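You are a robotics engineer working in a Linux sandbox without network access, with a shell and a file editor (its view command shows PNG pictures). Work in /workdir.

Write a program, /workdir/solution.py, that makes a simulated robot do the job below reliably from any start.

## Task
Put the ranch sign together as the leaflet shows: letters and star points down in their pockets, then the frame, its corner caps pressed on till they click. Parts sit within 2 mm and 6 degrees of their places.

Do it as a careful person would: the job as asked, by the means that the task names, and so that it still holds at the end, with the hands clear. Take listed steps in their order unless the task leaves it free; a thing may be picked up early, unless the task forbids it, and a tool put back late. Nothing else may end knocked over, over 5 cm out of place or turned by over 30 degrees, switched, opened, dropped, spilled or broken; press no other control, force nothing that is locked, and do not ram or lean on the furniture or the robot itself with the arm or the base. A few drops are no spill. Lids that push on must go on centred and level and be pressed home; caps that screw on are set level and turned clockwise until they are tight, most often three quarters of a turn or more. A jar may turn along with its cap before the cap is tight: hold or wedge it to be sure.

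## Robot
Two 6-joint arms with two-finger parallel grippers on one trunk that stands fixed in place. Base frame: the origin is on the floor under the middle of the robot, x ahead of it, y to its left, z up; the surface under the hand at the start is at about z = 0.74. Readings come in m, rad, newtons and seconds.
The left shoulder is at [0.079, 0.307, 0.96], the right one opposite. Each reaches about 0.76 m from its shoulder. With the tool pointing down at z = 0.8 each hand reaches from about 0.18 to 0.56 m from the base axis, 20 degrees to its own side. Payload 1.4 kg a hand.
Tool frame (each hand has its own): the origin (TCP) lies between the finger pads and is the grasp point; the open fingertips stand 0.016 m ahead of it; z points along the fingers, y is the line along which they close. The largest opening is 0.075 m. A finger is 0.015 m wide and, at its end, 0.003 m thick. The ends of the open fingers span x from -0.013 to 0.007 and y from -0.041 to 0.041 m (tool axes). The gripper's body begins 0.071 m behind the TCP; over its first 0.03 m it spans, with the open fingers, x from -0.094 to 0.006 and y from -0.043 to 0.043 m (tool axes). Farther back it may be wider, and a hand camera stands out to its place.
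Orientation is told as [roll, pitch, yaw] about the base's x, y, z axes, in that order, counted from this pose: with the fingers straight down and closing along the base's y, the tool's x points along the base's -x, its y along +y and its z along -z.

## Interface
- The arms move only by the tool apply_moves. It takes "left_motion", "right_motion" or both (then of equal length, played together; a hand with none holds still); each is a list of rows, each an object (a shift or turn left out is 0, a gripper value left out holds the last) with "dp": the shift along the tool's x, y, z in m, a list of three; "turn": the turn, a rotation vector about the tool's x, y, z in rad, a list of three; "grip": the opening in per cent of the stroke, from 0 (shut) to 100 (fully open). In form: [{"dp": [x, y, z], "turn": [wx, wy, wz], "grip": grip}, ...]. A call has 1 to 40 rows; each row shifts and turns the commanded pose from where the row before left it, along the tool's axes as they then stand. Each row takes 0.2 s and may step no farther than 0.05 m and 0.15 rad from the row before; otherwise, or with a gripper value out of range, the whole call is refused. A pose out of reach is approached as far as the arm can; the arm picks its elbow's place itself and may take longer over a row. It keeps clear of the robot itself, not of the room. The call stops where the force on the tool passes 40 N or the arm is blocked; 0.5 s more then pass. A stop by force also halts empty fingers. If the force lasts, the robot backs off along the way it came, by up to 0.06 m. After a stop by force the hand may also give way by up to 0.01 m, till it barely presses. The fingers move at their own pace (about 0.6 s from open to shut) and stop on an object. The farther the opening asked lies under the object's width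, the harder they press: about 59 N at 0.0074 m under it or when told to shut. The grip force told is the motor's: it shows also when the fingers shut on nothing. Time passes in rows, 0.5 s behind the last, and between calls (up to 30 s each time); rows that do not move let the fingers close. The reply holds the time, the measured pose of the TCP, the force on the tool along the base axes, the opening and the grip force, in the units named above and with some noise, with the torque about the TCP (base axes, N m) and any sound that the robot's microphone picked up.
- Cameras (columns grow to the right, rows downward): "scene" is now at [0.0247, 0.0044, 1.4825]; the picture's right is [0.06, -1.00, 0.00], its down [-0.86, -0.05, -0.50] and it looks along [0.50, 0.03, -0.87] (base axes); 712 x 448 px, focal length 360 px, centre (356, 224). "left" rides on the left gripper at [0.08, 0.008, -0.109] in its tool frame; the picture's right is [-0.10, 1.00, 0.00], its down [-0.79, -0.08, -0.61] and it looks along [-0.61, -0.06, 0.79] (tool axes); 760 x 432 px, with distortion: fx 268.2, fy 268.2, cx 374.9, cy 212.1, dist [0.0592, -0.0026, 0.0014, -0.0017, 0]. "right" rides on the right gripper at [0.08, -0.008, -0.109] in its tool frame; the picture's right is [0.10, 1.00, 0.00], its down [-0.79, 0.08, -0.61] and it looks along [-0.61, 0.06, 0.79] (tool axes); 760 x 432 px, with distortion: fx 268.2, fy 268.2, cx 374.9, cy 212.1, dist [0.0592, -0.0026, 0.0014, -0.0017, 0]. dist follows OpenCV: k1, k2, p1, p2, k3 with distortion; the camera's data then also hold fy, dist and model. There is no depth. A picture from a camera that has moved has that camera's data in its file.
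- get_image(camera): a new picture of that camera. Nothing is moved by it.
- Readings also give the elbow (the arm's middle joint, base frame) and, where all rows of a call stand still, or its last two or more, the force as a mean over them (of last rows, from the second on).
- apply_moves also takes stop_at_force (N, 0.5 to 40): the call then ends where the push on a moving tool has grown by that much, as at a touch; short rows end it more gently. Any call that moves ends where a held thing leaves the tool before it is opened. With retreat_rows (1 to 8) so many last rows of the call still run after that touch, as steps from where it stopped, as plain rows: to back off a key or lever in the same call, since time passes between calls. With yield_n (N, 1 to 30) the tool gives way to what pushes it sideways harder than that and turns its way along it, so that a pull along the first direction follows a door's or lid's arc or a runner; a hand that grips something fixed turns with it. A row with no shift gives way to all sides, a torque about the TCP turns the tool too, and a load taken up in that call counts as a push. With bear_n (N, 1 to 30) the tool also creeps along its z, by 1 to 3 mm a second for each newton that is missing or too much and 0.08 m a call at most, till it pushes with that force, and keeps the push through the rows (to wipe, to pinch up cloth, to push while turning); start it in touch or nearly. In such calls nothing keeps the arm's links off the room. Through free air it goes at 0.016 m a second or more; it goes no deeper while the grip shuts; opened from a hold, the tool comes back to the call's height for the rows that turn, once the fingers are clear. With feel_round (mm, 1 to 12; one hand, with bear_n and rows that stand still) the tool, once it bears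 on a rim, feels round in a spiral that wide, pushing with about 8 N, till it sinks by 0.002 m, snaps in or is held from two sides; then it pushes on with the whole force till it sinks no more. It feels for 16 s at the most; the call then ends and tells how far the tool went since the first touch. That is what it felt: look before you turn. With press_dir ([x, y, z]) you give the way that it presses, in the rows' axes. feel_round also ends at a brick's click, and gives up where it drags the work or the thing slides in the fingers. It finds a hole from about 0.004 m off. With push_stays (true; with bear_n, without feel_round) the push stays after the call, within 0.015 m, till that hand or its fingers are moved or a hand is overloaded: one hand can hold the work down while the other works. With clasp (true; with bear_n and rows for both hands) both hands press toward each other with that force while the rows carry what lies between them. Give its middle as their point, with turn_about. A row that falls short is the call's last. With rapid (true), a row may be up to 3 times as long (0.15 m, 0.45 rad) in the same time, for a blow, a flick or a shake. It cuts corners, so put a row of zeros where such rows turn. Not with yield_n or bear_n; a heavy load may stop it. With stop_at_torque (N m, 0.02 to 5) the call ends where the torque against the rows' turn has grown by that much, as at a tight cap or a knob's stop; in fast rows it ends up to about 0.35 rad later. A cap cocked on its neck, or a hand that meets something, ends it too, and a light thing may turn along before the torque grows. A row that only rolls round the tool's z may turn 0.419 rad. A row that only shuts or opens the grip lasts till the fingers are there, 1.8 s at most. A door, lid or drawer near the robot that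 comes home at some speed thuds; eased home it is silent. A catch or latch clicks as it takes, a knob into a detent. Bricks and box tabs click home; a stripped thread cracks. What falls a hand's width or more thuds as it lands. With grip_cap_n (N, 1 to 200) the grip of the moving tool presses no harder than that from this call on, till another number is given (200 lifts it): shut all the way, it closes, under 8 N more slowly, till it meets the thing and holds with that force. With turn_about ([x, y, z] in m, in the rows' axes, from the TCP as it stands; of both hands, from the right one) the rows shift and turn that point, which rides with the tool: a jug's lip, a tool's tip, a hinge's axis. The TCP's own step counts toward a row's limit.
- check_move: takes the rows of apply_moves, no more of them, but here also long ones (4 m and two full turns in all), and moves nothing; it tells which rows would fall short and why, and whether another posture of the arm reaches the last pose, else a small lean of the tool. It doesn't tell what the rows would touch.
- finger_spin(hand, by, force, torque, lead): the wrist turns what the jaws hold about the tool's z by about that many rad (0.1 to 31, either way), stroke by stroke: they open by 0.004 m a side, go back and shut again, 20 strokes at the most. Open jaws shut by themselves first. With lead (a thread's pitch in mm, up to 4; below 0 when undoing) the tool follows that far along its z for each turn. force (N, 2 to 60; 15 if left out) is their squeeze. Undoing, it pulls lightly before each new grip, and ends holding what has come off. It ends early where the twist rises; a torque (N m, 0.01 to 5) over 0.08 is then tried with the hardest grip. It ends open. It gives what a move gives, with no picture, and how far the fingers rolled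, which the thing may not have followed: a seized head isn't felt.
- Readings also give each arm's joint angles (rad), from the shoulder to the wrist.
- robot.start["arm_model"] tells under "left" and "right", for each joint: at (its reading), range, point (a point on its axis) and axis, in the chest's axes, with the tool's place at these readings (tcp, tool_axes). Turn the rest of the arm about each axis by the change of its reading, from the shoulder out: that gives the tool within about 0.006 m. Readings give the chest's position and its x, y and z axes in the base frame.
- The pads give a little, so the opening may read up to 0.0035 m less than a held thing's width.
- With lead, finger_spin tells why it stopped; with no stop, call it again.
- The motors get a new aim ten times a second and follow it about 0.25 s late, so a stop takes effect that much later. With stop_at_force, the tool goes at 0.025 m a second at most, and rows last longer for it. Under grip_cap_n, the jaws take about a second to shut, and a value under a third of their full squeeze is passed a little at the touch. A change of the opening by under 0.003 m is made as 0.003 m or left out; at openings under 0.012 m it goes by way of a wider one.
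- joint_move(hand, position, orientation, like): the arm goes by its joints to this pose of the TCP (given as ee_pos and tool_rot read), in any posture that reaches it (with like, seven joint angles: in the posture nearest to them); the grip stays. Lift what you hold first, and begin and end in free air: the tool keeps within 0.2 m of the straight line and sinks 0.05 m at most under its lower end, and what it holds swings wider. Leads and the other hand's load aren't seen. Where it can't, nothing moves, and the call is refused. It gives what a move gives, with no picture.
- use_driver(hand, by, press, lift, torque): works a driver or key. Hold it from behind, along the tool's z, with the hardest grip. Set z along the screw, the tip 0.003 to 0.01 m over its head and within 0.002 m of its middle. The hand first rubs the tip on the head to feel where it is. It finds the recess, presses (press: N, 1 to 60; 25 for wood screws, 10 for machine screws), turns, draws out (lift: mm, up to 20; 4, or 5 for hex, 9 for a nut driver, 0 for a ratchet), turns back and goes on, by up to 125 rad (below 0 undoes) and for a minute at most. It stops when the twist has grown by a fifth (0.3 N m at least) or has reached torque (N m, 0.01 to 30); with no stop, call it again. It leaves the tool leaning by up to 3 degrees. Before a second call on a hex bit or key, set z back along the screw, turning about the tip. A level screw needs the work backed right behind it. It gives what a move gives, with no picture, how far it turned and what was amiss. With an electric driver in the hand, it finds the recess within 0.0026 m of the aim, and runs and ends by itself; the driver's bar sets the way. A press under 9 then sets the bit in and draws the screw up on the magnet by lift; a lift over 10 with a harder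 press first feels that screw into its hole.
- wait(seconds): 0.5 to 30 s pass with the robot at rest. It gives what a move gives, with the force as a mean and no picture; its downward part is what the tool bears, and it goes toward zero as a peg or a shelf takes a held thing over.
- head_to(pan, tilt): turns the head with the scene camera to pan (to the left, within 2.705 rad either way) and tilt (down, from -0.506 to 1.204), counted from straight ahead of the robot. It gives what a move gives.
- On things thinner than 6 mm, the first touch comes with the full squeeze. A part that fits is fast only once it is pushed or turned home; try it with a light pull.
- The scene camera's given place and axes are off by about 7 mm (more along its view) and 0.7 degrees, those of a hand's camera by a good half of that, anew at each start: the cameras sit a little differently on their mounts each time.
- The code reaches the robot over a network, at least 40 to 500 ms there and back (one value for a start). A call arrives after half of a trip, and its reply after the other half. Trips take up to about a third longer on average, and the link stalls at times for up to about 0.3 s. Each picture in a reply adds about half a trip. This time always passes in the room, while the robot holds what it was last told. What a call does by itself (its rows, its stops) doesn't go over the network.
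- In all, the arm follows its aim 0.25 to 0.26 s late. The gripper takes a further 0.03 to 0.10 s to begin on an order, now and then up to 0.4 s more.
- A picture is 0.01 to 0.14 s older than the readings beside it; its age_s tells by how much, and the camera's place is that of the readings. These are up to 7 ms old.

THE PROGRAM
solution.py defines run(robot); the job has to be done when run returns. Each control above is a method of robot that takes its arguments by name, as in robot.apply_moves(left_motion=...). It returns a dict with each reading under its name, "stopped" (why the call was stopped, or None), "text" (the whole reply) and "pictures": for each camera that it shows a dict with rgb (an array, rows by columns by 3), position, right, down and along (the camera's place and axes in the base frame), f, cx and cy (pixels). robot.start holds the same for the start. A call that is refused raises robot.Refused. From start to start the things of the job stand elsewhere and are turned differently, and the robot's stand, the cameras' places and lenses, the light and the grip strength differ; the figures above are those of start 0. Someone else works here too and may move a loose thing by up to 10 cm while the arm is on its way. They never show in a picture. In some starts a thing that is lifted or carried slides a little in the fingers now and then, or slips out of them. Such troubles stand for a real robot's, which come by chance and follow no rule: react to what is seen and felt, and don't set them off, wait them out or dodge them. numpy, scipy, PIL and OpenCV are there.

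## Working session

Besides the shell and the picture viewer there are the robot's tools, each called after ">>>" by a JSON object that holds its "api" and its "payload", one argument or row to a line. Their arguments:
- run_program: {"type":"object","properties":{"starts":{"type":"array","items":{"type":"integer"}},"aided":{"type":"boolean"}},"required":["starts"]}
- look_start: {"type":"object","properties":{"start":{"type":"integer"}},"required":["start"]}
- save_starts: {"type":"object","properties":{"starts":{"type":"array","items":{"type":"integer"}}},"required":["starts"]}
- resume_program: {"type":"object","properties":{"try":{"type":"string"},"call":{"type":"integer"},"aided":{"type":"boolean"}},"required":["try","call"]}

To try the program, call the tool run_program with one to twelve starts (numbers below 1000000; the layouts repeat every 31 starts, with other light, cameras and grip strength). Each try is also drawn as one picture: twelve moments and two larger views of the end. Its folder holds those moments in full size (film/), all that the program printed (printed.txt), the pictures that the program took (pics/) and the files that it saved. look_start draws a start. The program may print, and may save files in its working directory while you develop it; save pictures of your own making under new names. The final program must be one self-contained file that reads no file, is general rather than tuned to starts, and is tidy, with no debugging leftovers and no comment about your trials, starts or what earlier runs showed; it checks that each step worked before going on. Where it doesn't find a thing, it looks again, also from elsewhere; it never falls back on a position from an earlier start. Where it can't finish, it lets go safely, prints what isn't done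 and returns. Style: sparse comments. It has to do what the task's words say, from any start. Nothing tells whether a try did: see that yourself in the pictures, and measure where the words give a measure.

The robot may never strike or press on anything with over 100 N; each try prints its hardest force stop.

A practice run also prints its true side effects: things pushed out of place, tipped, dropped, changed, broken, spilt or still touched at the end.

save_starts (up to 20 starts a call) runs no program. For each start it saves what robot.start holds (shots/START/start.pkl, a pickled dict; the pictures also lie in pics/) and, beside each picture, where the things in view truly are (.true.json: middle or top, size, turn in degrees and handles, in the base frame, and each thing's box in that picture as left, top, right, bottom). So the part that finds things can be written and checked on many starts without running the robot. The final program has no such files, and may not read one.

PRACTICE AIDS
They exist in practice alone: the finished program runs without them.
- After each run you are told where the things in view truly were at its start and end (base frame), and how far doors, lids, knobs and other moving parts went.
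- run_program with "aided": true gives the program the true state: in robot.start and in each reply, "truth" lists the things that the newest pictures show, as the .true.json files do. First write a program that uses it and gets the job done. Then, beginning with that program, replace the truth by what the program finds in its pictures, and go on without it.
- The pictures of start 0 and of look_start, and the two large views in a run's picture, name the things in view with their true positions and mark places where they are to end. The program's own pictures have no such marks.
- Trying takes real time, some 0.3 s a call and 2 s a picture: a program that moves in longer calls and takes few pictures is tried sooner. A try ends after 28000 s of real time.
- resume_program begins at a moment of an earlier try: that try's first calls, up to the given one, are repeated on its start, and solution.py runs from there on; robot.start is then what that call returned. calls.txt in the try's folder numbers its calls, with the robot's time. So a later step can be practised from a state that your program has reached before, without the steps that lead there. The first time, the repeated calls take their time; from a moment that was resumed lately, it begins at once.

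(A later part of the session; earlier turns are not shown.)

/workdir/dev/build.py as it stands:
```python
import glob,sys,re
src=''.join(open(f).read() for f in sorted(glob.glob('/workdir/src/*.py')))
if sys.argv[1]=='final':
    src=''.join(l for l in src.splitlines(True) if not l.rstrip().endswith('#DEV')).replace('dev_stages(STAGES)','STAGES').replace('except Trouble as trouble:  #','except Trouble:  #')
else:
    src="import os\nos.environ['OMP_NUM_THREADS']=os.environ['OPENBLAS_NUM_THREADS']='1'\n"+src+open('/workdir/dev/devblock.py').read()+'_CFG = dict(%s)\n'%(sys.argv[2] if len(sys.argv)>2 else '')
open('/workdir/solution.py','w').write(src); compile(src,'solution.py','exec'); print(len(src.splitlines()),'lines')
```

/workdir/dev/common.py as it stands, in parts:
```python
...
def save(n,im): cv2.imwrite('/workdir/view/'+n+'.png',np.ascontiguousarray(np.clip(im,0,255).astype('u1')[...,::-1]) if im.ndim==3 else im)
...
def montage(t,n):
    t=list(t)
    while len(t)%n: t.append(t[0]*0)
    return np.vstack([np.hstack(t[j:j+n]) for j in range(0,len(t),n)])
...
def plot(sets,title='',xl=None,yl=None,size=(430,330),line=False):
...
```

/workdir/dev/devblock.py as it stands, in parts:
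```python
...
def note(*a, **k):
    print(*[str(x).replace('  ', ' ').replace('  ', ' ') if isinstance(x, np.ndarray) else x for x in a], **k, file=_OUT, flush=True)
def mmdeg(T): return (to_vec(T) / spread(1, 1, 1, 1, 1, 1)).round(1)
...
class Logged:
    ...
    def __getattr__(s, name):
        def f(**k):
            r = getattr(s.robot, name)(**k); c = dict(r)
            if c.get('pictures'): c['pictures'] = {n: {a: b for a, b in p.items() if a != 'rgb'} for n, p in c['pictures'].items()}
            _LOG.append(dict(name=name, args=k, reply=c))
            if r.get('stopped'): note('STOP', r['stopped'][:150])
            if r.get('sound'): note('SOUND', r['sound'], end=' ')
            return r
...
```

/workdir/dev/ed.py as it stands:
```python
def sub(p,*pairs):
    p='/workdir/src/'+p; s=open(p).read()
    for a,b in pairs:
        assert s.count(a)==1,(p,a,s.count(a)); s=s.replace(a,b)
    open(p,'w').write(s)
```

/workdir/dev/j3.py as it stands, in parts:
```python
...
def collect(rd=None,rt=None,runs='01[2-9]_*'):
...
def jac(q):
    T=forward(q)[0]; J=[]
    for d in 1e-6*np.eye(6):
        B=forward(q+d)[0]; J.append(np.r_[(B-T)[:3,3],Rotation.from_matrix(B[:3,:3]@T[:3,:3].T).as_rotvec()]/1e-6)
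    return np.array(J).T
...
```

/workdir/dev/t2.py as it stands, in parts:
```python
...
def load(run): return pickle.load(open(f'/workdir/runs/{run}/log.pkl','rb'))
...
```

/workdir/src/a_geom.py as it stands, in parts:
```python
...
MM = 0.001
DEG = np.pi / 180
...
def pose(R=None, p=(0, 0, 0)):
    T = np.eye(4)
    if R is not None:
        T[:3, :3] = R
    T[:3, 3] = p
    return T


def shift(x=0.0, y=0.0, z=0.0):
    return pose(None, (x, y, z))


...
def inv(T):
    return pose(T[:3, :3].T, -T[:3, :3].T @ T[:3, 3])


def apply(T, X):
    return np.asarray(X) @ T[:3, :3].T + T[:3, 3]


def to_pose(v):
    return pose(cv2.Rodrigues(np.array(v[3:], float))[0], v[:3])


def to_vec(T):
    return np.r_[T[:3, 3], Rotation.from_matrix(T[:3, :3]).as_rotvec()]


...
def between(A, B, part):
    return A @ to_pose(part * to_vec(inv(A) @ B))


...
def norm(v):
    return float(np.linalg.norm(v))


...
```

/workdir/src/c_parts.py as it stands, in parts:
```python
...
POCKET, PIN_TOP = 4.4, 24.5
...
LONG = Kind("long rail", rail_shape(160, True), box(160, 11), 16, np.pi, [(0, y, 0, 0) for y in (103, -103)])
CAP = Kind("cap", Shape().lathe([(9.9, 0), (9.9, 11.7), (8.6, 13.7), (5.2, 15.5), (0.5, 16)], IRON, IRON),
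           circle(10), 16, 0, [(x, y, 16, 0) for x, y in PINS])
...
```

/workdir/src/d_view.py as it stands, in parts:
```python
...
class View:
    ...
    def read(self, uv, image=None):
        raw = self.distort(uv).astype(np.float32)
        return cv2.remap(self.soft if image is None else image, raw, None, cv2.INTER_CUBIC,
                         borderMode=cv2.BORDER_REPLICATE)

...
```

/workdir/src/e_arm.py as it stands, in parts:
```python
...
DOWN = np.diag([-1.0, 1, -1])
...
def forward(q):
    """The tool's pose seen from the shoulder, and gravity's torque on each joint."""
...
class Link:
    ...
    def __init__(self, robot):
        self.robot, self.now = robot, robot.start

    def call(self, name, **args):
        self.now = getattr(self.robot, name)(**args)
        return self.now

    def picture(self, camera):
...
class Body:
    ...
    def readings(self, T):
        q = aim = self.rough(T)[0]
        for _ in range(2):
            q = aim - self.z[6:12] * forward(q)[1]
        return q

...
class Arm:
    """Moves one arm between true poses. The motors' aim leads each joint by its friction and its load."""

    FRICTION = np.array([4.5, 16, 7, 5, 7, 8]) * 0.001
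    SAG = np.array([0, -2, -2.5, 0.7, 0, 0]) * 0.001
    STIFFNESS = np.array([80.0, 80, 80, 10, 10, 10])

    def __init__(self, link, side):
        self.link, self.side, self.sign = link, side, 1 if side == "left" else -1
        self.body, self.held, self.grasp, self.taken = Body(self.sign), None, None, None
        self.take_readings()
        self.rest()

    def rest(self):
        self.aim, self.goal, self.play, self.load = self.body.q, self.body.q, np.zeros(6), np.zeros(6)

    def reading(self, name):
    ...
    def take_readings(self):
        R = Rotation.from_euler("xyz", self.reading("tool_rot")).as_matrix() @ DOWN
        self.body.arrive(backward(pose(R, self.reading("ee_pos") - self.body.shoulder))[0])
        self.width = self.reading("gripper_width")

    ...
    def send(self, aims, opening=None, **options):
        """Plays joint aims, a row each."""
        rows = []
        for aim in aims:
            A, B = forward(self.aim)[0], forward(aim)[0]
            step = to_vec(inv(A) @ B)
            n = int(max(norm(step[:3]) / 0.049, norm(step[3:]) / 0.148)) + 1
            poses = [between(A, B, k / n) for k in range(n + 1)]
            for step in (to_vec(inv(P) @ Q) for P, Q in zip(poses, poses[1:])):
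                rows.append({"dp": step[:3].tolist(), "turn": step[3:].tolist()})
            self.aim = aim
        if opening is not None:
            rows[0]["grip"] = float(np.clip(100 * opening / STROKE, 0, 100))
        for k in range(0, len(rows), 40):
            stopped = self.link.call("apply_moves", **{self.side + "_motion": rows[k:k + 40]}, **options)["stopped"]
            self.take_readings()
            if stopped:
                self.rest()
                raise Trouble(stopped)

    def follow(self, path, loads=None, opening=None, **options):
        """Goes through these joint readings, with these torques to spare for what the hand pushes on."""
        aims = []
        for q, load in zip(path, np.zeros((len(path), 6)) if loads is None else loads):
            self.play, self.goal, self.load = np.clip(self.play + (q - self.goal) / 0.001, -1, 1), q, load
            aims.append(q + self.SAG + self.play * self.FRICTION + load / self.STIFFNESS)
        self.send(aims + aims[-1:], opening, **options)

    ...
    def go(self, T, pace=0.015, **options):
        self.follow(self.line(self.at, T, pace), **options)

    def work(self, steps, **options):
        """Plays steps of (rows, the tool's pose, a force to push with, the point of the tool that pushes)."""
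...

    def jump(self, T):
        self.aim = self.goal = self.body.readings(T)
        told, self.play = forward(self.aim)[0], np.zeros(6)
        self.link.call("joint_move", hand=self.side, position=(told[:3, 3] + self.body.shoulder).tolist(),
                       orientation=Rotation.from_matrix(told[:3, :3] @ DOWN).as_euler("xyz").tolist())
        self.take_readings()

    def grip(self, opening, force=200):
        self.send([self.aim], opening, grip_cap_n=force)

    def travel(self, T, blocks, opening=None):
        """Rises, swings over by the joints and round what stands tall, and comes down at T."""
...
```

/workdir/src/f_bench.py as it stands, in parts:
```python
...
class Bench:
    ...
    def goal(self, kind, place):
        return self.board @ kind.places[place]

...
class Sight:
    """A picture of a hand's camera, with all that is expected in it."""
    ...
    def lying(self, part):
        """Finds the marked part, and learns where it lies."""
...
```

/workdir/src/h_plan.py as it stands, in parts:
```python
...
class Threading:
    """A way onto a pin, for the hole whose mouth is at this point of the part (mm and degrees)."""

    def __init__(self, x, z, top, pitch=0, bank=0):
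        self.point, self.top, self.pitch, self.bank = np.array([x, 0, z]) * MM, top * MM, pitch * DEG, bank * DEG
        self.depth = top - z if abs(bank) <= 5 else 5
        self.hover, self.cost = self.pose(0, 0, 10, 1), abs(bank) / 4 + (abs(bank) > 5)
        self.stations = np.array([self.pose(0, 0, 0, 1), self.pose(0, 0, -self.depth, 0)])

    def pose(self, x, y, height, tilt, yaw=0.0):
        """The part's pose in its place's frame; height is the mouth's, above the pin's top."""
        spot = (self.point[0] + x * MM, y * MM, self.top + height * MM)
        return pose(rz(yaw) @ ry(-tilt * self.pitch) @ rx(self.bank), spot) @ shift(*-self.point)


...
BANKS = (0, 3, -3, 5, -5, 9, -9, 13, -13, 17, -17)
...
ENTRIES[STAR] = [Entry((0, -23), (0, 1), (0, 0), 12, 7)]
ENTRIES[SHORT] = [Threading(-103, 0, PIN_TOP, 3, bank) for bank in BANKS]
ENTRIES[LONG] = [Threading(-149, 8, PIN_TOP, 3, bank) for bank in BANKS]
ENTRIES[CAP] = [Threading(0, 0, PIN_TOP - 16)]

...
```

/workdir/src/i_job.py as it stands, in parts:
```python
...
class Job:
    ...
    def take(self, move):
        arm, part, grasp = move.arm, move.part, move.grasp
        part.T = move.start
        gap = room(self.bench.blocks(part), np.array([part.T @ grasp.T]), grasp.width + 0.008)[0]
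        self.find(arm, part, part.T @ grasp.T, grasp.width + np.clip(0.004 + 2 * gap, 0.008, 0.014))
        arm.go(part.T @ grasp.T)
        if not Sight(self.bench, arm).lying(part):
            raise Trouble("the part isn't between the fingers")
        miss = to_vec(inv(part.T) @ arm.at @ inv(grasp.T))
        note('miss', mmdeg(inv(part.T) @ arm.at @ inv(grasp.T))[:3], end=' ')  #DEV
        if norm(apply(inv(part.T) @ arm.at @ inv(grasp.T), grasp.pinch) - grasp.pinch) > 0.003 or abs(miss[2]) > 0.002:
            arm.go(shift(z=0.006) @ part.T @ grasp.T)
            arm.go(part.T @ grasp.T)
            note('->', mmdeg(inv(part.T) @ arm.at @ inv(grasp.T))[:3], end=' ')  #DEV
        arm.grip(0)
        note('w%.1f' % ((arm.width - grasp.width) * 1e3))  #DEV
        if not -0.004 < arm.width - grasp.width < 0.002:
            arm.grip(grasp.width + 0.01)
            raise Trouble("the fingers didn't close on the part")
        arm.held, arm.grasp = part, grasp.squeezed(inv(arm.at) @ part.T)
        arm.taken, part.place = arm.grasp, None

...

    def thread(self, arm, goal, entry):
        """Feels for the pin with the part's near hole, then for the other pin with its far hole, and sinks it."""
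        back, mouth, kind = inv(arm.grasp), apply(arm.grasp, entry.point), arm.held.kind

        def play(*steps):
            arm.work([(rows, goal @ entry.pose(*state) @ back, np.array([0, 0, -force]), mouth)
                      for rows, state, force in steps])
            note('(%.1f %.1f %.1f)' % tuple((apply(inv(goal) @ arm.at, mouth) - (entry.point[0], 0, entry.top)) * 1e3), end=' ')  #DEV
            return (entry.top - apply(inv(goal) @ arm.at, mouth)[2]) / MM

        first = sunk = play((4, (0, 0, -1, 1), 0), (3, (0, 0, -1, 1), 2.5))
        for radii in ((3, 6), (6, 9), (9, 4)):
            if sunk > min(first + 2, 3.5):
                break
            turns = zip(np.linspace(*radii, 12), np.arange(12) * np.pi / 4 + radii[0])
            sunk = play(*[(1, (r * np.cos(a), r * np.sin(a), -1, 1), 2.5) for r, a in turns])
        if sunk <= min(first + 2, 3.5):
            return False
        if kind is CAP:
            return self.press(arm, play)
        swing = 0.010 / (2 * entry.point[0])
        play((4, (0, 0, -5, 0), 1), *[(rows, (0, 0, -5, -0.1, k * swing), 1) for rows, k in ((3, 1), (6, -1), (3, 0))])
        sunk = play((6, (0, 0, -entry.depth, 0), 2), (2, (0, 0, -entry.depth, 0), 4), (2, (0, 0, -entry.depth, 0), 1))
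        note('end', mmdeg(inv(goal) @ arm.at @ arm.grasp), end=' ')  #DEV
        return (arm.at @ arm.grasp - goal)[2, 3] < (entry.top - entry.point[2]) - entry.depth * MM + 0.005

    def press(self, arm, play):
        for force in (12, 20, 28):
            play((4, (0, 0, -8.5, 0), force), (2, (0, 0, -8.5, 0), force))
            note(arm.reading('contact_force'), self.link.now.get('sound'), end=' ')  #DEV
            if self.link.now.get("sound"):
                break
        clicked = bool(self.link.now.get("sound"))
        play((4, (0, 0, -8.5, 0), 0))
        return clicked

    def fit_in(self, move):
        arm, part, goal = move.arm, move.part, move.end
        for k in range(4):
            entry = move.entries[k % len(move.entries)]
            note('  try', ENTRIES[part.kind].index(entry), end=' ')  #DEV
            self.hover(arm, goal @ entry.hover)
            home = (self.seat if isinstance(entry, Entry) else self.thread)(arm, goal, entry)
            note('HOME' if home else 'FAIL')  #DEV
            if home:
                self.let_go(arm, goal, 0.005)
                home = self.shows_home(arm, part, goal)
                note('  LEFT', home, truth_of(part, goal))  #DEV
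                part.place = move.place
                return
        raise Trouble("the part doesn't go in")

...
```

View /workdir/view/a.png

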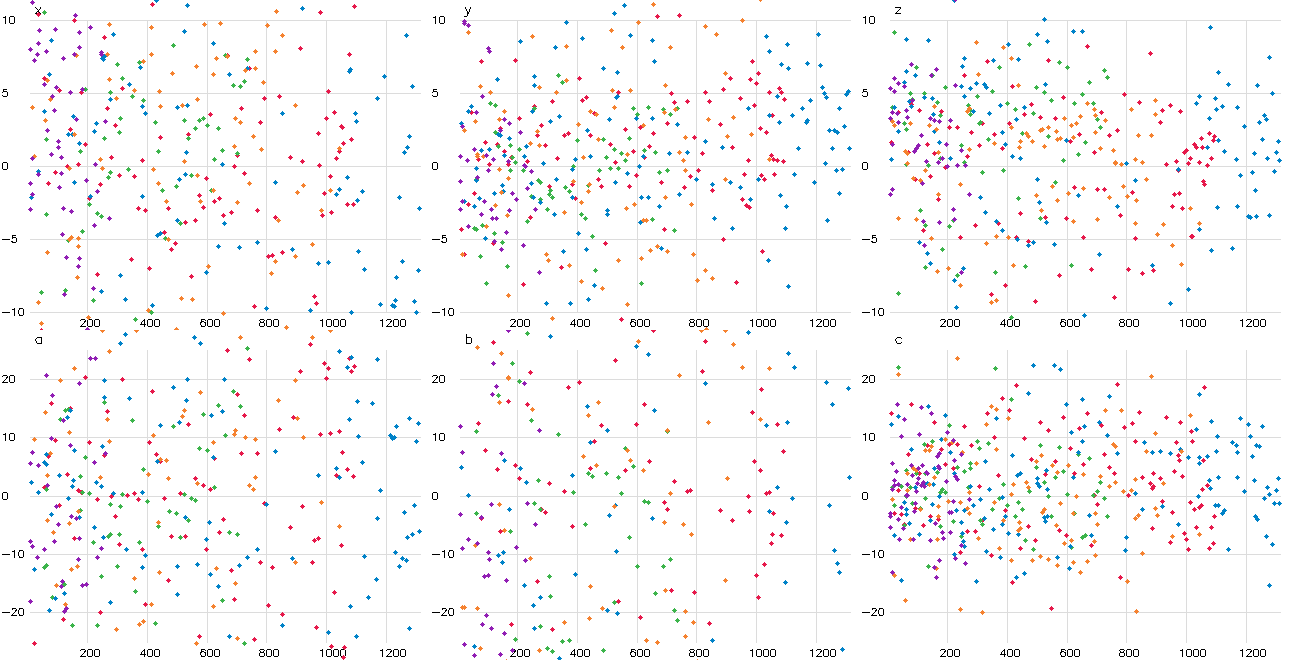

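```bash
cd /workdir/dev; cat > j4.py <<'E'
from j3 import *
for rd,rt in ((None,None),(4,None),(4,4),(4,3),(5,4),(5,5),(None,4),(None,3)):
    rows=[r for r in collect(rd,rt) if r['free'] and r['load'][1]<12.5]
    E=np.array([r['aim']-r['q'] for r in rows]); Ld=np.array([r['load'] for r in rows])
    P=[]
    for r in rows:
        play=np.zeros(6)
        for x in np.diff(r['hist'],axis=0): play=np.clip(play+x/(Arm.FRICTION*.7),-1,1)
        P.append(play)
    P=np.array(P); R=np.zeros_like(E); co=[]
    for j in range(6):
        X=np.c_[np.ones(len(E)),Ld[:,j],P[:,j],P[:,j]*np.abs(Ld[:,j])] if 0<j<4 else np.c_[np.ones(len(E)),P[:,j]]
        c=np.linalg.lstsq(X,E[:,j],rcond=None)[0]; R[:,j]=E[:,j]-X@c; co.append((c*1e3).round(2))
    C=np.array([jac(r['q'])@x for r,x in zip(rows,R)])*1e3
    print(rd,rt,len(rows),(R.std(0)*1e3).round(2),C.std(0).round(2))
    if rd is None and rt is None: print(co)
E
python j4.py
```

```text
None None 299 [ 3.67  8.61  9.39 10.01  4.8   4.16] [1.63 1.73 3.58 9.61 6.62 3.89]
[array([-0.86,  4.35]), array([-0.8 , -0.22,  2.8 ,  1.67]), array([-5.08,  0.52,  4.89,  0.65]), array([ 2.47, -2.46,  6.17,  3.07]), array([0.11, 5.82]), array([-0.7 ,  5.67])]
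4 None 299 [3.15 8.01 7.75 9.56 4.59 3.77] [1.53 1.63 3.55 9.7  6.67 3.83]
4 4 299 [3.06 8.   7.79 9.6  4.74 3.87] [1.53 1.63 3.56 9.72 6.67 3.94]
4 3 299 [ 7.5  11.86  9.96 10.43  9.16  6.12] [ 2.25  2.07  4.1  11.83  8.37  6.52]
5 4 299 [3.49 8.63 9.49 9.9  4.92 4.25] [1.65 1.73 3.57 9.63 6.59 4.  ]
5 5 299 [3.59 8.61 9.35 9.97 4.8  4.13] [1.63 1.72 3.57 9.61 6.6  3.89]
None 4 299 [3.55 8.63 9.5  9.91 4.92 4.28] [1.65 1.74 3.57 9.63 6.6  4.  ]
None 3 299 [ 6.32 11.88 11.2  10.89  8.7   6.26] [ 2.34  2.1   4.07 11.77  8.27  6.5 ]
```

```bash
cd /workdir/dev; cat > j4.py <<'E'
from j3 import *
rows=[r for r in collect(4,4) if r['free'] and r['load'][1]<12.5]
E=np.array([r['aim']-r['q'] for r in rows]); Ld=np.array([r['load'] for r in rows])
def rob(X,y,s=.003):
    w=np.ones(len(y))
    for _ in range(20):
        c=np.linalg.lstsq(X*w[:,None],y*w,rcond=None)[0]; w=1/np.sqrt(1+((y-X@c)/s)**2)
    return c
# simulate a play operator with given half-width
def sim(r,j,F,S):
    H=r['hist'][:,j]-S; q=H[0]
    for h in H: q=np.clip(q,h-F,h+F)
    return r['aim'][j]-q
t=[];R=np.zeros_like(E)
for j in range(6):
    def res(c): return np.array([sim(r,j,abs(c[0]+c[1]*abs(r['load'][j])*(0<j<4)),c[2]+c[3]*r['load'][j]*(0<j<4)) for r in rows])-E[:,j]
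    o=least_squares(res,[Arm.FRICTION[j],0,0,0],loss='cauchy',f_scale=.003,x_scale=.001); R[:,j]=-o.fun
    print(j,(o.x*1e3).round(2),'mad',(1.48*np.median(np.abs(o.fun))*1e3).round(2),'sd',(o.fun.std()*1e3).round(2))
    keys=sorted({r['run'] for r in rows}); pred=E[:,j]+o.fun
    t.append(plot([([1e3*p for p,r in zip(pred,rows) if r['run']==k],[1e3*e for e,r in zip(E[:,j],rows) if r['run']==k]) for k in keys],'joint %d seen vs predicted'%j,yl=(-30,30)))
C=np.array([jac(r['q'])@x for r,x in zip(rows,R)])*1e3
print((1.48*np.median(np.abs(C),0)).round(2),C.std(0).round(2))
save('a',montage(t,3))
E
python j4.py
```

```text
0 [ 4.33  4.49 -0.32  0.  ] mad 2.4 sd 3.06
1 [ 3.05  1.42  1.23 -0.33] mad 4.47 sd 8.17
2 [-1.19  1.96 -0.55 -0.45] mad 6.24 sd 7.8
3 [ 2.94  4.69  0.12 -1.23] mad 5.96 sd 9.8
4 [5.53 6.45 0.12 0.  ] mad 3.84 sd 4.77
5 [ 5.56 -0.    0.16  0.  ] mad 4.02 sd 3.88
[1.19 0.94 1.04 3.63 4.34 4.  ] [ 1.48  1.68  3.6  10.13  6.34  3.97]
```

View /workdir/view/a.png

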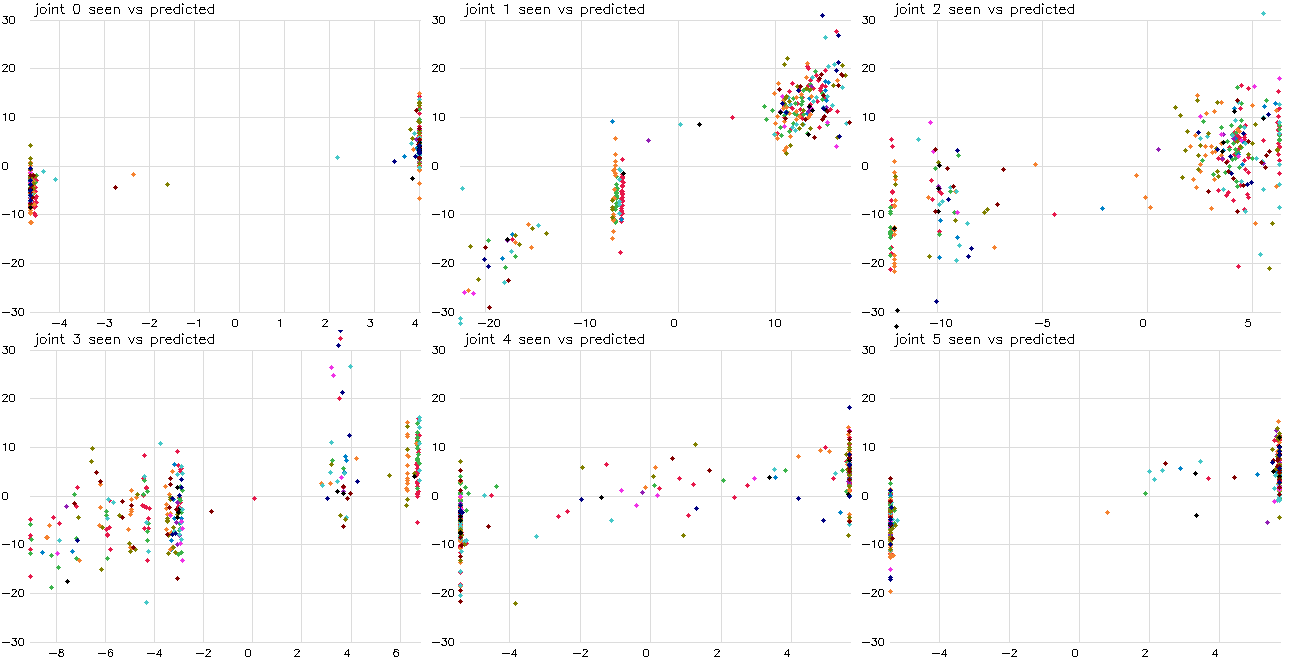

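```bash
cd /workdir/dev; cat > j5.py <<'E'
from j3 import *
rows=[r for r in collect(4,4) if r['free'] and r['load'][1]<12.8]
F0=np.array([4.3,3,1,3,5.5,5.5])*1e-3; G=np.array([0,1.42,1.45,4.7,0,0])*1e-3; S0=np.array([0,1.2,-.5,0,0,0])*1e-3; S1=np.array([0,-.33,-.45,-1.2,0,0])*1e-3
for r in rows:
    F=F0+G*np.abs(r['load']); S=S0+S1*r['load']; H=r['hist']-S; q=H[0]
    for h in H: q=np.clip(q,h-F,h+F)
    r['play']=(H[-1]-q)/F; r['r']=q-r['q']; r['J']=jac(r['q'])
for a,b,fade in ((0,0,9),(.1,0,99),(.2,0,99),(.3,0,99),(.5,0,99),(.1,.1,99),(.2,.1,99),(.2,.2,99),(.3,.2,1),(.5,0,1),(.4,.3,1),(.3,.3,3)):
    out=[];near=[]; key=None
    for r in rows:
        if r['run']!=key: key=r['run']; s=np.zeros(6); f=np.zeros(6); last=r['q']
        d=norm(r['q']-last); k=np.exp(-d/fade); s*=k; f*=k; last=r['q']
        e=r['r']-s-f*r['play']; out.append(r['J']@e*1e3); near.append(d<.3)
        e=e.clip(-.012,.012); s+=a*e; f+=b*e*r['play']
    out=np.array(out); near=np.array(near)
    print(a,b,fade,'all',np.percentile(np.abs(out),68,axis=0).round(2)[:3],np.percentile(np.abs(out),90,axis=0).round(2)[:3],'near',near.sum(),np.percentile(np.abs(out[near]),68,axis=0).round(2)[:3],np.percentile(np.abs(out[near]),90,axis=0).round(2)[:3])
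E
python j5.py
```

```text
0 0 9 all [1.16 1.03 1.08] [2.4  1.88 2.73] near 72 [1.4  1.06 1.33] [ 2.89  2.15 10.4 ]
0.1 0 99 all [1.19 1.03 1.13] [2.35 1.94 2.79] near 72 [1.34 1.17 1.47] [ 3.1   2.3  10.38]
0.2 0 99 all [1.22 1.04 1.14] [2.36 1.89 2.93] near 72 [1.37 1.12 1.49] [3.21 2.37 9.82]
0.3 0 99 all [1.26 1.06 1.24] [2.45 1.94 3.04] near 72 [1.47 1.14 1.52] [3.21 2.46 8.95]
0.5 0 99 all [1.31 1.16 1.34] [2.58 2.03 3.28] near 72 [1.51 1.13 1.52] [3.15 2.28 8.33]
0.1 0.1 99 all [1.23 0.97 1.2 ] [2.49 1.89 2.91] near 72 [1.55 1.09 1.42] [3.28 2.46 9.82]
0.2 0.1 99 all [1.24 1.05 1.22] [2.51 1.9  3.16] near 72 [1.56 1.14 1.48] [3.45 2.46 8.85]
0.2 0.2 99 all [1.34 1.08 1.32] [2.53 1.98 3.39] near 72 [1.66 1.14 1.47] [3.46 2.46 8.64]
0.3 0.2 1 all [1.22 0.99 1.06] [2.48 1.85 3.08] near 72 [1.37 0.97 1.49] [3.13 2.2  8.55]
0.5 0 1 all [1.19 1.02 1.07] [2.4  1.88 3.08] near 72 [1.43 1.01 1.43] [2.91 2.08 8.47]
0.4 0.3 1 all [1.28 1.03 1.09] [2.56 1.86 3.13] near 72 [1.46 1.04 1.49] [3.19 2.17 8.11]
0.3 0.3 3 all [1.28 1.03 1.21] [2.59 1.97 3.24] near 72 [1.53 0.99 1.58] [3.44 2.34 8.41]
```

```bash
cd /workdir/dev; cat ed.py; python - <<'E'
from ed import sub
sub('e_arm',
('''        self.robot, self.now = robot, robot.start

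    def call(self, name, **args):
        self.now = getattr(self.robot, name)(**args)
        return self.now
''','''        self.robot, self.now, self.clicks = robot, robot.start, 0

    def call(self, name, **args):
        self.now = getattr(self.robot, name)(**args)
        self.clicks += any(word in str(self.now.get("heard")) for word in ("snap", "click"))
        return self.now
'''),
('''    FRICTION = np.array([4.5, 16, 7, 5, 7, 8]) * 0.001
    SAG = np.array([0, -2, -2.5, 0.7, 0, 0]) * 0.001
''','''    FRICTION = np.array([4.3, 3, 1.5, 3, 5.5, 5.5]) * 0.001
    DRAG = np.array([0, 1.42, 1.35, 4.7, 0, 0]) * 0.001
    SAG = np.array([0, -0.2, -0.55, -1.2, 0, 0]) * 0.001
'''),
('''        self.aim, self.goal, self.play, self.load = self.body.q, self.body.q, np.zeros(6), np.zeros(6)
''','''        self.aim = self.goal = self.body.q
        self.told, self.play, self.load = forward(self.aim)[0], np.zeros(6), np.zeros(6)
'''),
('''            A, B = forward(self.aim)[0], forward(aim)[0]
            step = to_vec(inv(A) @ B)
            n = int(max(norm(step[:3]) / 0.049, norm(step[3:]) / 0.148)) + 1
            poses = [between(A, B, k / n) for k in range(n + 1)]
            for step in (to_vec(inv(P) @ Q) for P, Q in zip(poses, poses[1:])):
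                rows.append({"dp": step[:3].tolist(), "turn": step[3:].tolist()})
            self.aim = aim
''','''            A, B = self.told, forward(aim)[0]
            step = to_vec(inv(A) @ B)
            n = int(max(norm(step[:3]) / 0.049, norm(step[3:]) / 0.148)) + 1
            for k in range(1, n + 1):
                step = to_vec(inv(self.told) @ between(A, B, k / n)).round(4)
                rows.append({"dp": step[:3].tolist(), "turn": step[3:].tolist()})
                self.told = self.told @ to_pose(step)
            self.aim = aim
'''),
('''            aims.append(q + self.SAG + self.play * self.FRICTION + load / self.STIFFNESS)
''','''            weight = forward(q)[1]
            friction = self.FRICTION + self.DRAG * np.abs(weight - load)
            aims.append(q + self.SAG * weight + self.play * friction + load / self.STIFFNESS)
'''),
('''        self.aim = self.goal = self.body.readings(T)
        told, self.play = forward(self.aim)[0], np.zeros(6)
        self.link.call("joint_move", hand=self.side, position=(told[:3, 3] + self.body.shoulder).tolist(),
                       orientation=Rotation.from_matrix(told[:3, :3] @ DOWN).as_euler("xyz").tolist())
        self.take_readings()
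''','''        """Goes by the robot's own joint move, which also sets its commanded pose anew."""
        aim = self.body.readings(T)
        told = forward(aim)[0]
        self.link.call("joint_move", hand=self.side, position=(told[:3, 3] + self.body.shoulder).tolist(),
                       orientation=Rotation.from_matrix(told[:3, :3] @ DOWN).as_euler("xyz").tolist())
        self.take_readings()
        self.rest()
        self.aim, self.goal, self.told = aim, aim, told
'''))
sub('h_plan',
('''    """A way onto a pin, for the hole whose mouth is at this point of the part (mm and degrees)."""

    def __init__(self, x, z, top, pitch=0, bank=0):
        self.point, self.top, self.pitch, self.bank = np.array([x, 0, z]) * MM, top * MM, pitch * DEG, bank * DEG
        self.depth = top - z if abs(bank) <= 5 else 5
        self.hover, self.cost = self.pose(0, 0, 10, 1), abs(bank) / 4 + (abs(bank) > 5)
''','''    """A way onto a pin, for the hole whose mouth is at this point of the part (mm and degrees).

    The part comes down pitched, so that the pin's edge dips into the hole and stops it as it slides on.
    """

    def __init__(self, x, z, top, pitch, bank=0):
        self.point, self.top, self.pitch, self.bank = np.array([x, 0, z]) * MM, top * MM, pitch * DEG, bank * DEG
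        self.depth, self.way = top - z if abs(bank) <= 5 else 5, np.sign(pitch)
        self.hover, self.cost = self.pose(-2.5, 0, 10, 1), abs(bank) / 4 + (abs(bank) > 5)
'''),
('''spot = (self.point[0] + x * MM, y * MM''','''spot = (self.point[0] + self.way * x * MM, y * MM'''),
('PIN_TOP, 3, bank) for bank in BANKS]\nENTRIES[LONG]','PIN_TOP, 8, bank) for bank in BANKS]\nENTRIES[LONG]'),
('Threading(-149, 8, PIN_TOP, 3, bank)','Threading(-149, 8, PIN_TOP, 8, bank)'),
('[Threading(0, 0, PIN_TOP - 16)]','[Threading(0, 0, PIN_TOP - 16, pitch) for pitch in (13, -13)]'))
s=open('/workdir/src/i_job.py').read()
a,b=s.index('    def thread('),s.index('    def fit_in(')
s=s[:a]+'''    def thread(self, arm, goal, entry):
        """Catches the pin with the part's near hole, then the other pin with its far hole, and sinks it."""
        back, mouth, span = inv(arm.grasp), apply(arm.grasp, entry.point), -2 * entry.point[0]
        axes, clicks = goal[:3, :3] * (entry.way, 1, -1), self.link.clicks

        def play(steps, share=0.0):
            point = apply(arm.grasp, entry.point + (share * span, 0, 0))
            arm.work([(rows, goal @ entry.pose(*state) @ back, axes @ force, point) for rows, state, force in steps])
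            note('(%.1f %.1f %.1f)' % tuple((apply(inv(goal) @ arm.at, mouth) - (entry.point[0], 0, entry.top)) * 1e3), end=' ')  #DEV
            return (entry.top - apply(inv(goal) @ arm.at, mouth)[2]) / MM

        def wiggle(state, side, down):
            return [(1, state, (side * np.cos(a), side * np.sin(a), down)) for a in np.arange(1, 7) * np.pi / 3]

        low = (0, 0, -7, 0.4) if span else (0, 0, -5, 0)
        for y in (0, 2.2, -2.2):
            steps = [(3, (-2.5, y, 4, 1), (0, 0, 0))] * bool(y)
            steps += [(4, (-2.5, y, -1, 1), (0, 0, 0)), (2, (-2.5, y, -1, 1), (0, 0, 3)), (5, (0, y, -2, 1), (2, 0, 3)),
                      (4, low, (1, 0, 2.5))] + wiggle(low, 1.5, 2.5) + [(1, low, (0, 0, 2))]
            if play(steps) > 4 or self.link.clicks > clicks:
                break
        else:
            return False
        if not span:
            for force in (12, 20, 28):
                if self.link.clicks == clicks:
                    play([(4, (0, 0, -8.5, 0), (0, 0, force)), (1, (0, 0, -8.5, 0), (0, 0, force))])
            play([(3, (0, 0, -8.5, 0), (0, 0, 1))])
            return self.link.clicks > clicks
        swing, end = 0.011 / span, (0, 0, -entry.depth, 0)
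        play([(rows, (0, 0, -5, 0, k * swing), (0, 0, 2)) for rows, k in ((4, 0), (3, 1), (7, -1), (4, 0))], 0.4)
        play([(6, end, (0, 0, 2))] + wiggle(end, 1.5, 4) + [(2, end, (0, 0, 1))], 0.3)
        off = inv(goal) @ arm.at @ arm.grasp
        note('end', mmdeg(off), end=' ')  #DEV
        return off[2, 3] < entry.top - entry.point[2] - entry.depth * MM + 0.005

'''+s[b:]
s=s.replace('''        if not Sight(self.bench, arm).lying(part):
            raise''','''        if not Sight(self.bench, arm).lying(part) and part.kind is not CAP:
            raise''')
s=s.replace('''            arm.go(shift(z=0.006) @ part.T @ grasp.T)
            arm.go(part.T @ grasp.T)
''','''            again = shift(*0.5 * (part.T @ grasp.T - arm.at)[:3, 3]) @ part.T @ grasp.T
            arm.go(shift(z=0.006) @ again)
            arm.go(again)
''')
open('/workdir/src/i_job.py','w').write(s)
sub('/workdir/dev/devblock.py',("if r.get('sound'): note('SOUND', r['sound'], end=' ')","if r.get('heard'): note('HEARD', r['heard'], end=' ')")) if False else None
d=open('/workdir/dev/devblock.py').read().replace("if r.get('sound'): note('SOUND', r['sound'], end=' ')","if r.get('heard'): note('HEARD', r['heard'], end=' ')")
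open('/workdir/dev/devblock.py','w').write(d)
E
python - <<'E'
import pickle
L=pickle.load(open('/workdir/runs/014_start0/log.pkl','rb'))['log']; print(repr(L[168]['reply']['heard']))
E
python build.py dev; cat p1.py | head -40
```

```text
def sub(p,*pairs):
    p='/workdir/src/'+p; s=open(p).read()
    for a,b in pairs:
        assert s.count(a)==1,(p,a,s.count(a)); s=s.replace(a,b)
    open(p,'w').write(s)
'snap'
1768 lines
from lay import *
from collections import Counter
class FakeArm:
    def __init__(s,side): s.side=side; s.sign=1 if side=='left' else -1; s.body=Body(s.sign)
S=pickle.load(open(sys.argv[1],'rb')); done=set(); arms=[FakeArm('left'),FakeArm('right')]
for k,p in S.items():
    n=int(k.split('start')[1])%31
    if n in done: continue
    done.add(n); s=Survey(View(p)); b=s.bench; b.parts=[q for q in s.loose_parts() if q.score>.7]; b.others=s.obstacles(b.parts); o=[]; t0=time.time(); moves=0
    for kinds in (LETTER_KINDS,[STAR],[SHORT],[LONG],[CAP]):
        for part in sorted(b.loose(kinds),key=lambda p:(KINDS.index(p.kind),norm((p.T-b.board)[:2,3]))):
            w=part.kind.name[:2]+':'
            for leg in range(4):
                P=Planner(b,arms,part,Counter()); m=P.best()
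                if m is None:
                    r=min(norm(part.T[:2,3]-a.body.shoulder[:2]) for a in arms); w+='NONE(take %.1f put %.1f r%.3f)'%(P.taking.min(),P.placing.min(),r); break
                moves+=1; w+='%s%d'%(m.arm.side[0].upper(),round(m.grasp.lean/DEG)); part.T=m.end; part.place=m.place
                if leg==0: c=P.total
                if m.place is not None:
                    w+=('b%d'%round(m.entries[0].bank/DEG) if getattr(m.entries[0],'bank',0) else '')+('(%.0f)'%c if c>6 else ''); break
            if part.place is None and b.open_places(part.kind): part.place=b.open_places(part.kind)[0]; part.T=b.goal(part.kind,part.place)
            o.append(w)
    print(n,b.board[:2,3].round(2),moves,'%.0fs'%(time.time()-t0),*o)Traceback (most recent call last):
  File "<stdin>", line 2, in <module>
  File "/workdir/dev/ed.py", line 2, in sub
    p='/workdir/src/'+p; s=open(p).read()
                           ~~~~^^^
FileNotFoundError: [Errno 2] No such file or directory: '/workdir/src/e_arm'
```

```bash
cd /workdir/dev; cat > ed.py <<'E'
def path(p): return p if p.startswith('/') else '/workdir/src/'+p+('' if p.endswith('.py') else '.py')
def sub(p,*pairs):
    p=path(p); s=open(p).read()
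    for a,b in pairs:
        if s.count(a)!=1: print('!!! MISS',p,s.count(a),a[:90]); continue
        s=s.replace(a,b)
    open(p,'w').write(s)
def cut(p,a,b,new):
    p=path(p); s=open(p).read(); i=s.index(a); j=s.index(b,i+1) if b else len(s)
    open(p,'w').write(s[:i]+new+s[j:])
E
python - <<'E'
from ed import *
sub('e_arm',
('''        self.robot, self.now = robot, robot.start
''','''        self.robot, self.now, self.clicks = robot, robot.start, 0
'''),('''        self.now = getattr(self.robot, name)(**args)
''','''        self.now = getattr(self.robot, name)(**args)
        self.clicks += any(word in str(self.now.get("heard")) for word in ("snap", "click"))
'''),
('''    FRICTION = np.array([4.5, 16, 7, 5, 7, 8]) * 0.001
    SAG = np.array([0, -2, -2.5, 0.7, 0, 0]) * 0.001
''','''    FRICTION = np.array([4.3, 3, 1.5, 3, 5.5, 5.5]) * 0.001
    DRAG = np.array([0, 1.42, 1.35, 4.7, 0, 0]) * 0.001
    SAG = np.array([0, -0.2, -0.55, -1.2, 0, 0]) * 0.001
'''),
('''        self.aim, self.goal, self.play, self.load = self.body.q, self.body.q, np.zeros(6), np.zeros(6)
''','''        self.aim = self.goal = self.body.q
        self.told, self.play, self.load = forward(self.aim)[0], np.zeros(6), np.zeros(6)
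'''),
('''            aims.append(q + self.SAG + self.play * self.FRICTION + load / self.STIFFNESS)
''','''            weight = forward(q)[1]
            friction = self.FRICTION + self.DRAG * np.abs(weight - load)
            aims.append(q + self.SAG * weight + self.play * friction + load / self.STIFFNESS)
'''))
cut('e_arm','            A, B = forward(self.aim)[0], forward(aim)[0]','        if opening is not None:','''            A, B = self.told, forward(aim)[0]
            step = to_vec(inv(A) @ B)
            n = int(max(norm(step[:3]) / 0.049, norm(step[3:]) / 0.148)) + 1
            for k in range(1, n + 1):
                step = to_vec(inv(self.told) @ between(A, B, k / n)).round(4)
                rows.append({"dp": step[:3].tolist(), "turn": step[3:].tolist()})
                self.told = self.told @ to_pose(step)
            self.aim = aim
''')
cut('e_arm','    def jump(','    def grip(','''    def jump(self, T):
        """Goes by the robot's own joint move, which also sets its commanded pose anew."""
        aim = self.body.readings(T)
        told = forward(aim)[0]
        self.link.call("joint_move", hand=self.side, position=(told[:3, 3] + self.body.shoulder).tolist(),
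                       orientation=Rotation.from_matrix(told[:3, :3] @ DOWN).as_euler("xyz").tolist())
        self.take_readings()
        self.rest()
        self.aim, self.goal, self.told = aim, aim, told

''')
cut('h_plan','    """A way onto a pin,','        self.stations = np.array([self.pose(0, 0, 0, 1)','''    """A way onto a pin, for the hole whose mouth is at this point of the part (mm and degrees).

    The part comes down pitched, so that the pin's edge dips into the hole and stops it as it slides on.
    """

    def __init__(self, x, z, top, pitch, bank=0):
        self.point, self.top, self.pitch, self.bank = np.array([x, 0, z]) * MM, top * MM, pitch * DEG, bank * DEG
        self.depth, self.way = top - z if abs(bank) <= 5 else 5, np.sign(pitch)
        self.hover, self.cost = self.pose(-2.5, 0, 10, 1), abs(bank) / 4 + (abs(bank) > 5)
''')
sub('h_plan',
('''spot = (self.point[0] + x * MM, y * MM''','''spot = (self.point[0] + self.way * x * MM, y * MM'''),
('Threading(-103, 0, PIN_TOP, 3, bank)','Threading(-103, 0, PIN_TOP, 8, bank)'),
('Threading(-149, 8, PIN_TOP, 3, bank)','Threading(-149, 8, PIN_TOP, 8, bank)'),
('[Threading(0, 0, PIN_TOP - 16)]','[Threading(0, 0, PIN_TOP - 16, pitch) for pitch in (13, -13)]'))
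cut('i_job','    def thread(','    def fit_in(','''    def thread(self, arm, goal, entry):
        """Catches the pin with the part's near hole, then the other pin with its far hole, and sinks it."""
        back, mouth, span = inv(arm.grasp), apply(arm.grasp, entry.point), -2 * entry.point[0]
        axes, clicks = goal[:3, :3] * (entry.way, 1, -1), self.link.clicks

        def play(steps, share=0.0):
            point = apply(arm.grasp, entry.point + (share * span, 0, 0))
            arm.work([(rows, goal @ entry.pose(*state) @ back, axes @ force, point) for rows, state, force in steps])
            note('(%.1f %.1f %.1f)' % tuple((apply(inv(goal) @ arm.at, mouth) - (entry.point[0], 0, entry.top)) * 1e3), end=' ')  #DEV
            return (entry.top - apply(inv(goal) @ arm.at, mouth)[2]) / MM

        def wiggle(state, side, down):
            return [(1, state, (side * np.cos(a), side * np.sin(a), down)) for a in np.arange(1, 7) * np.pi / 3]

        low = (0, 0, -7, 0.4) if span else (0, 0, -5, 0)
        for y in (0, 2.2, -2.2):
            steps = [(3, (-2.5, y, 4, 1), (0, 0, 0))] * bool(y)
            steps += [(4, (-2.5, y, -1, 1), (0, 0, 0)), (2, (-2.5, y, -1, 1), (0, 0, 3)), (5, (0, y, -2, 1), (2, 0, 3)),
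                      (4, low, (1, 0, 2.5))] + wiggle(low, 1.5, 2.5) + [(1, low, (0, 0, 2))]
            if play(steps) > 4 or self.link.clicks > clicks:
                break
        else:
            return False
        if not span:
            for force in (12, 20, 28):
                if self.link.clicks == clicks:
                    play([(4, (0, 0, -8.5, 0), (0, 0, force)), (1, (0, 0, -8.5, 0), (0, 0, force))])
            play([(3, (0, 0, -8.5, 0), (0, 0, 1))])
            return self.link.clicks > clicks
        swing, end = 0.011 / span, (0, 0, -entry.depth, 0)
        play([(rows, (0, 0, -5, 0, k * swing), (0, 0, 2)) for rows, k in ((4, 0), (3, 1), (7, -1), (4, 0))], 0.4)
        play([(6, end, (0, 0, 2))] + wiggle(end, 1.5, 4) + [(2, end, (0, 0, 1))], 0.3)
        off = inv(goal) @ arm.at @ arm.grasp
        note('end', mmdeg(off), end=' ')  #DEV
        return off[2, 3] < entry.top - entry.point[2] - entry.depth * MM + 0.005

''')
sub('i_job',('''        if not Sight(self.bench, arm).lying(part):
            raise''','''        if not Sight(self.bench, arm).lying(part) and part.kind is not CAP:
            raise'''),('''            arm.go(shift(z=0.006) @ part.T @ grasp.T)
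            arm.go(part.T @ grasp.T)
''','''            again = shift(*0.5 * (part.T @ grasp.T - arm.at)[:3, 3]) @ part.T @ grasp.T
            arm.go(shift(z=0.006) @ again)
            arm.go(again)
'''))
sub('/workdir/dev/devblock.py',("if r.get('sound'): note('SOUND', r['sound'], end=' ')","if r.get('heard'): note('HEARD', r['heard'], end=' ')"))
E
python build.py dev; cat lay.py | head -20; ls *.pkl; python p1.py surveys.pkl 2>&1 | cut -c1-330
```

```text
1781 lines
from rig import *
def truth(n):
    out=[]
    for f in sorted(glob.glob(f'/workdir/shots/{n%31}/pics/*.true.json')):
        for t in json.load(open(f))['things']:
            if 'centre' in t and not any(o['name']==t['name'] and norm(np.array(t['centre'])-o['centre'])<.01 for o in out): out.append(t)
    return out
if __name__=='__main__':
    print(sorted(os.listdir('/workdir/shots')))
    for t in truth(0): print({k:v for k,v in t.items() if k not in('box',)})
    for n in range(31):
        T=truth(n); from collections import Counter
        c=Counter(NAMES[t['name']].name if t['name'] in NAMES else t['name'] for t in T)
        print(n,sum(t['name'] in NAMES for t in T),[k for k in c if k not in [K.name for K in KINDS]])
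bfit.pkl
bposes.pkl
gfit.pkl
j1.pkl
layouts.pkl
surveys.pkl
t5.pkl
0 [0.48 0.11] 26 2s R:R0L0 A:R10L0 N:R28 C:L0 H:R10 st:R20L0 st:L20 st:R46L10 st:R0L10 st:R41L10 sh:L0 sh:L10 lo:L0 lo:L20b3 ca:L41L0 ca:R0 ca:R35 ca:R0L-15
4 [0.38 0.05] 19 1s R:R20 A:R0 N:R0 C:L-30L0 H:R0 st:R0 st:R20 st:R20 st:R10 st:R28L20 sh:L-15 sh:L10 lo:L0 lo:L0 ca:R0 ca:R0 ca:R-15
11 [0.48 0.11] 23 2s R:R0L0 A:R28L0 N:R28 C:L0 H:R10 st:L0 st:R0L20 st:NONE(take inf put 0.4 r0.741) st:R28L0 st:R0L20 sh:L0 sh:L20 lo:L10 lo:L20b3 ca:R-15 ca:L-15 ca:R35 ca:R0L-15
12 [0.38 0.05] 19 2s R:R20 A:R0 N:R0 C:R0 H:R0 st:R10 st:R20 st:R-30L10 st:R10 st:R28L20 sh:R0 sh:L0 lo:L0 lo:L0 ca:R0 ca:R35 ca:R0
17 [0.49 0.2 ] 22 1s R:R0L0 A:L28 N:L10 C:L0 H:R28 st:L10 st:NONE(take inf put 0.2 r0.734) st:L0 st:R0L10 st:R0L10 sh:L0 sh:L20 lo:L10 lo:L0b5 ca:R35 ca:R35L0 ca:R0L-15 ca:R41
19 [0.49 0.  ] 21 2s R:R35 A:L0 N:R41R10 C:R0 H:R0 st:R28 st:NONE(take inf put 0.9 r0.740) st:R41 st:R41R28 sh:L0 sh:L20R0 lo:L0 lo:L35b5 ca:R0 ca:R28 ca:R46L0 ca:R0L28
2 [0.44 0.05] 20 1s R:R28 A:R10 N:R10 C:R0 H:R0 st:L0 st:L10 st:R-30L10 st:NONE(take inf put 0.2 r0.714) st:R0L20 sh:L0 sh:L20 lo:L0 lo:L10 ca:R0 ca:R-15 ca:R28 ca:R0L0
26 [0.48 0.1 ] 21 1s R:R20L-15 A:R28 N:R28 C:L0 H:R10 st:L0 st:L20 st:R0L10 st:R0L20 st:NONE(take inf put 0.6 r0.699) sh:L0 sh:L20 lo:L0 lo:L20b3 ca:R0 ca:L28 ca:R46 ca:R46L-15
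6 [0.49 0.  ] 18 1s R:NONE(take inf put 0.0 r0.710) A:NONE(take inf put 0.0 r0.663) N:R10 C:R0 H:R0 st:R28 st:R41 st:R28 st:R28 st:R41 sh:L0 sh:L0R0 lo:L0 lo:L28b5 ca:R35 ca:R0 ca:R46 ca:R0L-15
7 [0.55 0.11] 25 2s R:R20L0 A:R20L0 N:L10 C:L10 H:R41R20 st:R35L28 st:R0L28 st:R0L28 st:NONE(take inf put 1.2 r0.728) st:R0L41 sh:L10 sh:L28 lo:L10 lo:NONE(take inf put 6.4 r0.699) ca:R0 ca:R-15L0 ca:R41 ca:R35L35
18 [0.48 0.17] 21 2s R:R0L0 A:L10 N:R35 C:L0 H:NONE(take inf put 0.0 r0.686) st:R20L0 st:L10 st:R0L0 st:R0L10 st:R0L10 sh:L0 sh:L10 lo:L10 lo:L10b3 ca:R35 ca:L-15 ca:L28 ca:NONE(take inf put 1.2 r0.713)
29 [0.49 0.1 ] 22 2s R:NONE(take inf put 0.0 r0.700) N:R28 C:R20 H:R10 st:R10L0 st:L20 st:R35L-15 st:R10L10 st:R28L41 sh:L0 sh:L20 lo:L0 lo:L20b5 ca:R0 ca:R35 ca:R0L0 ca:R0L-15
3 [ 0.43 -0.01] 20 1s R:R20 A:R0 N:R0 C:R10 H:R0 st:R0 st:R20 st:R0 st:NONE(take inf put 0.4 r0.658) st:R20R20 sh:L0 sh:L0R0 lo:L0 lo:L20 ca:R0 ca:R0 ca:R20 ca:R0L0
24 [0.39 0.01] 20 1s R:R10 A:R0 N:R0 C:R-30 H:R0 st:R-15 st:R10 st:R10 st:R20 st:R0L20 sh:L-15 sh:L20 lo:L0 lo:L0 ca:R-15 ca:R0 ca:R28 ca:R0L0
28 [0.43 0.  ] 19 1s A:R0 N:R35 C:R0 H:R0 st:R-15 st:R20 st:R28 st:R0 st:R20R20 sh:L0 sh:L28 lo:L0 lo:L20 ca:R0 ca:R0 ca:R-15 ca:R0L0
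13 [0.39 0.05] 19 1s R:R-30 A:R0 N:R0 C:R0R0 H:R0 st:R-30 st:R20 st:R0 st:R20 st:R28R20 sh:L0 sh:L10 lo:L0 lo:L0 ca:R0 ca:R0 ca:R-15
```

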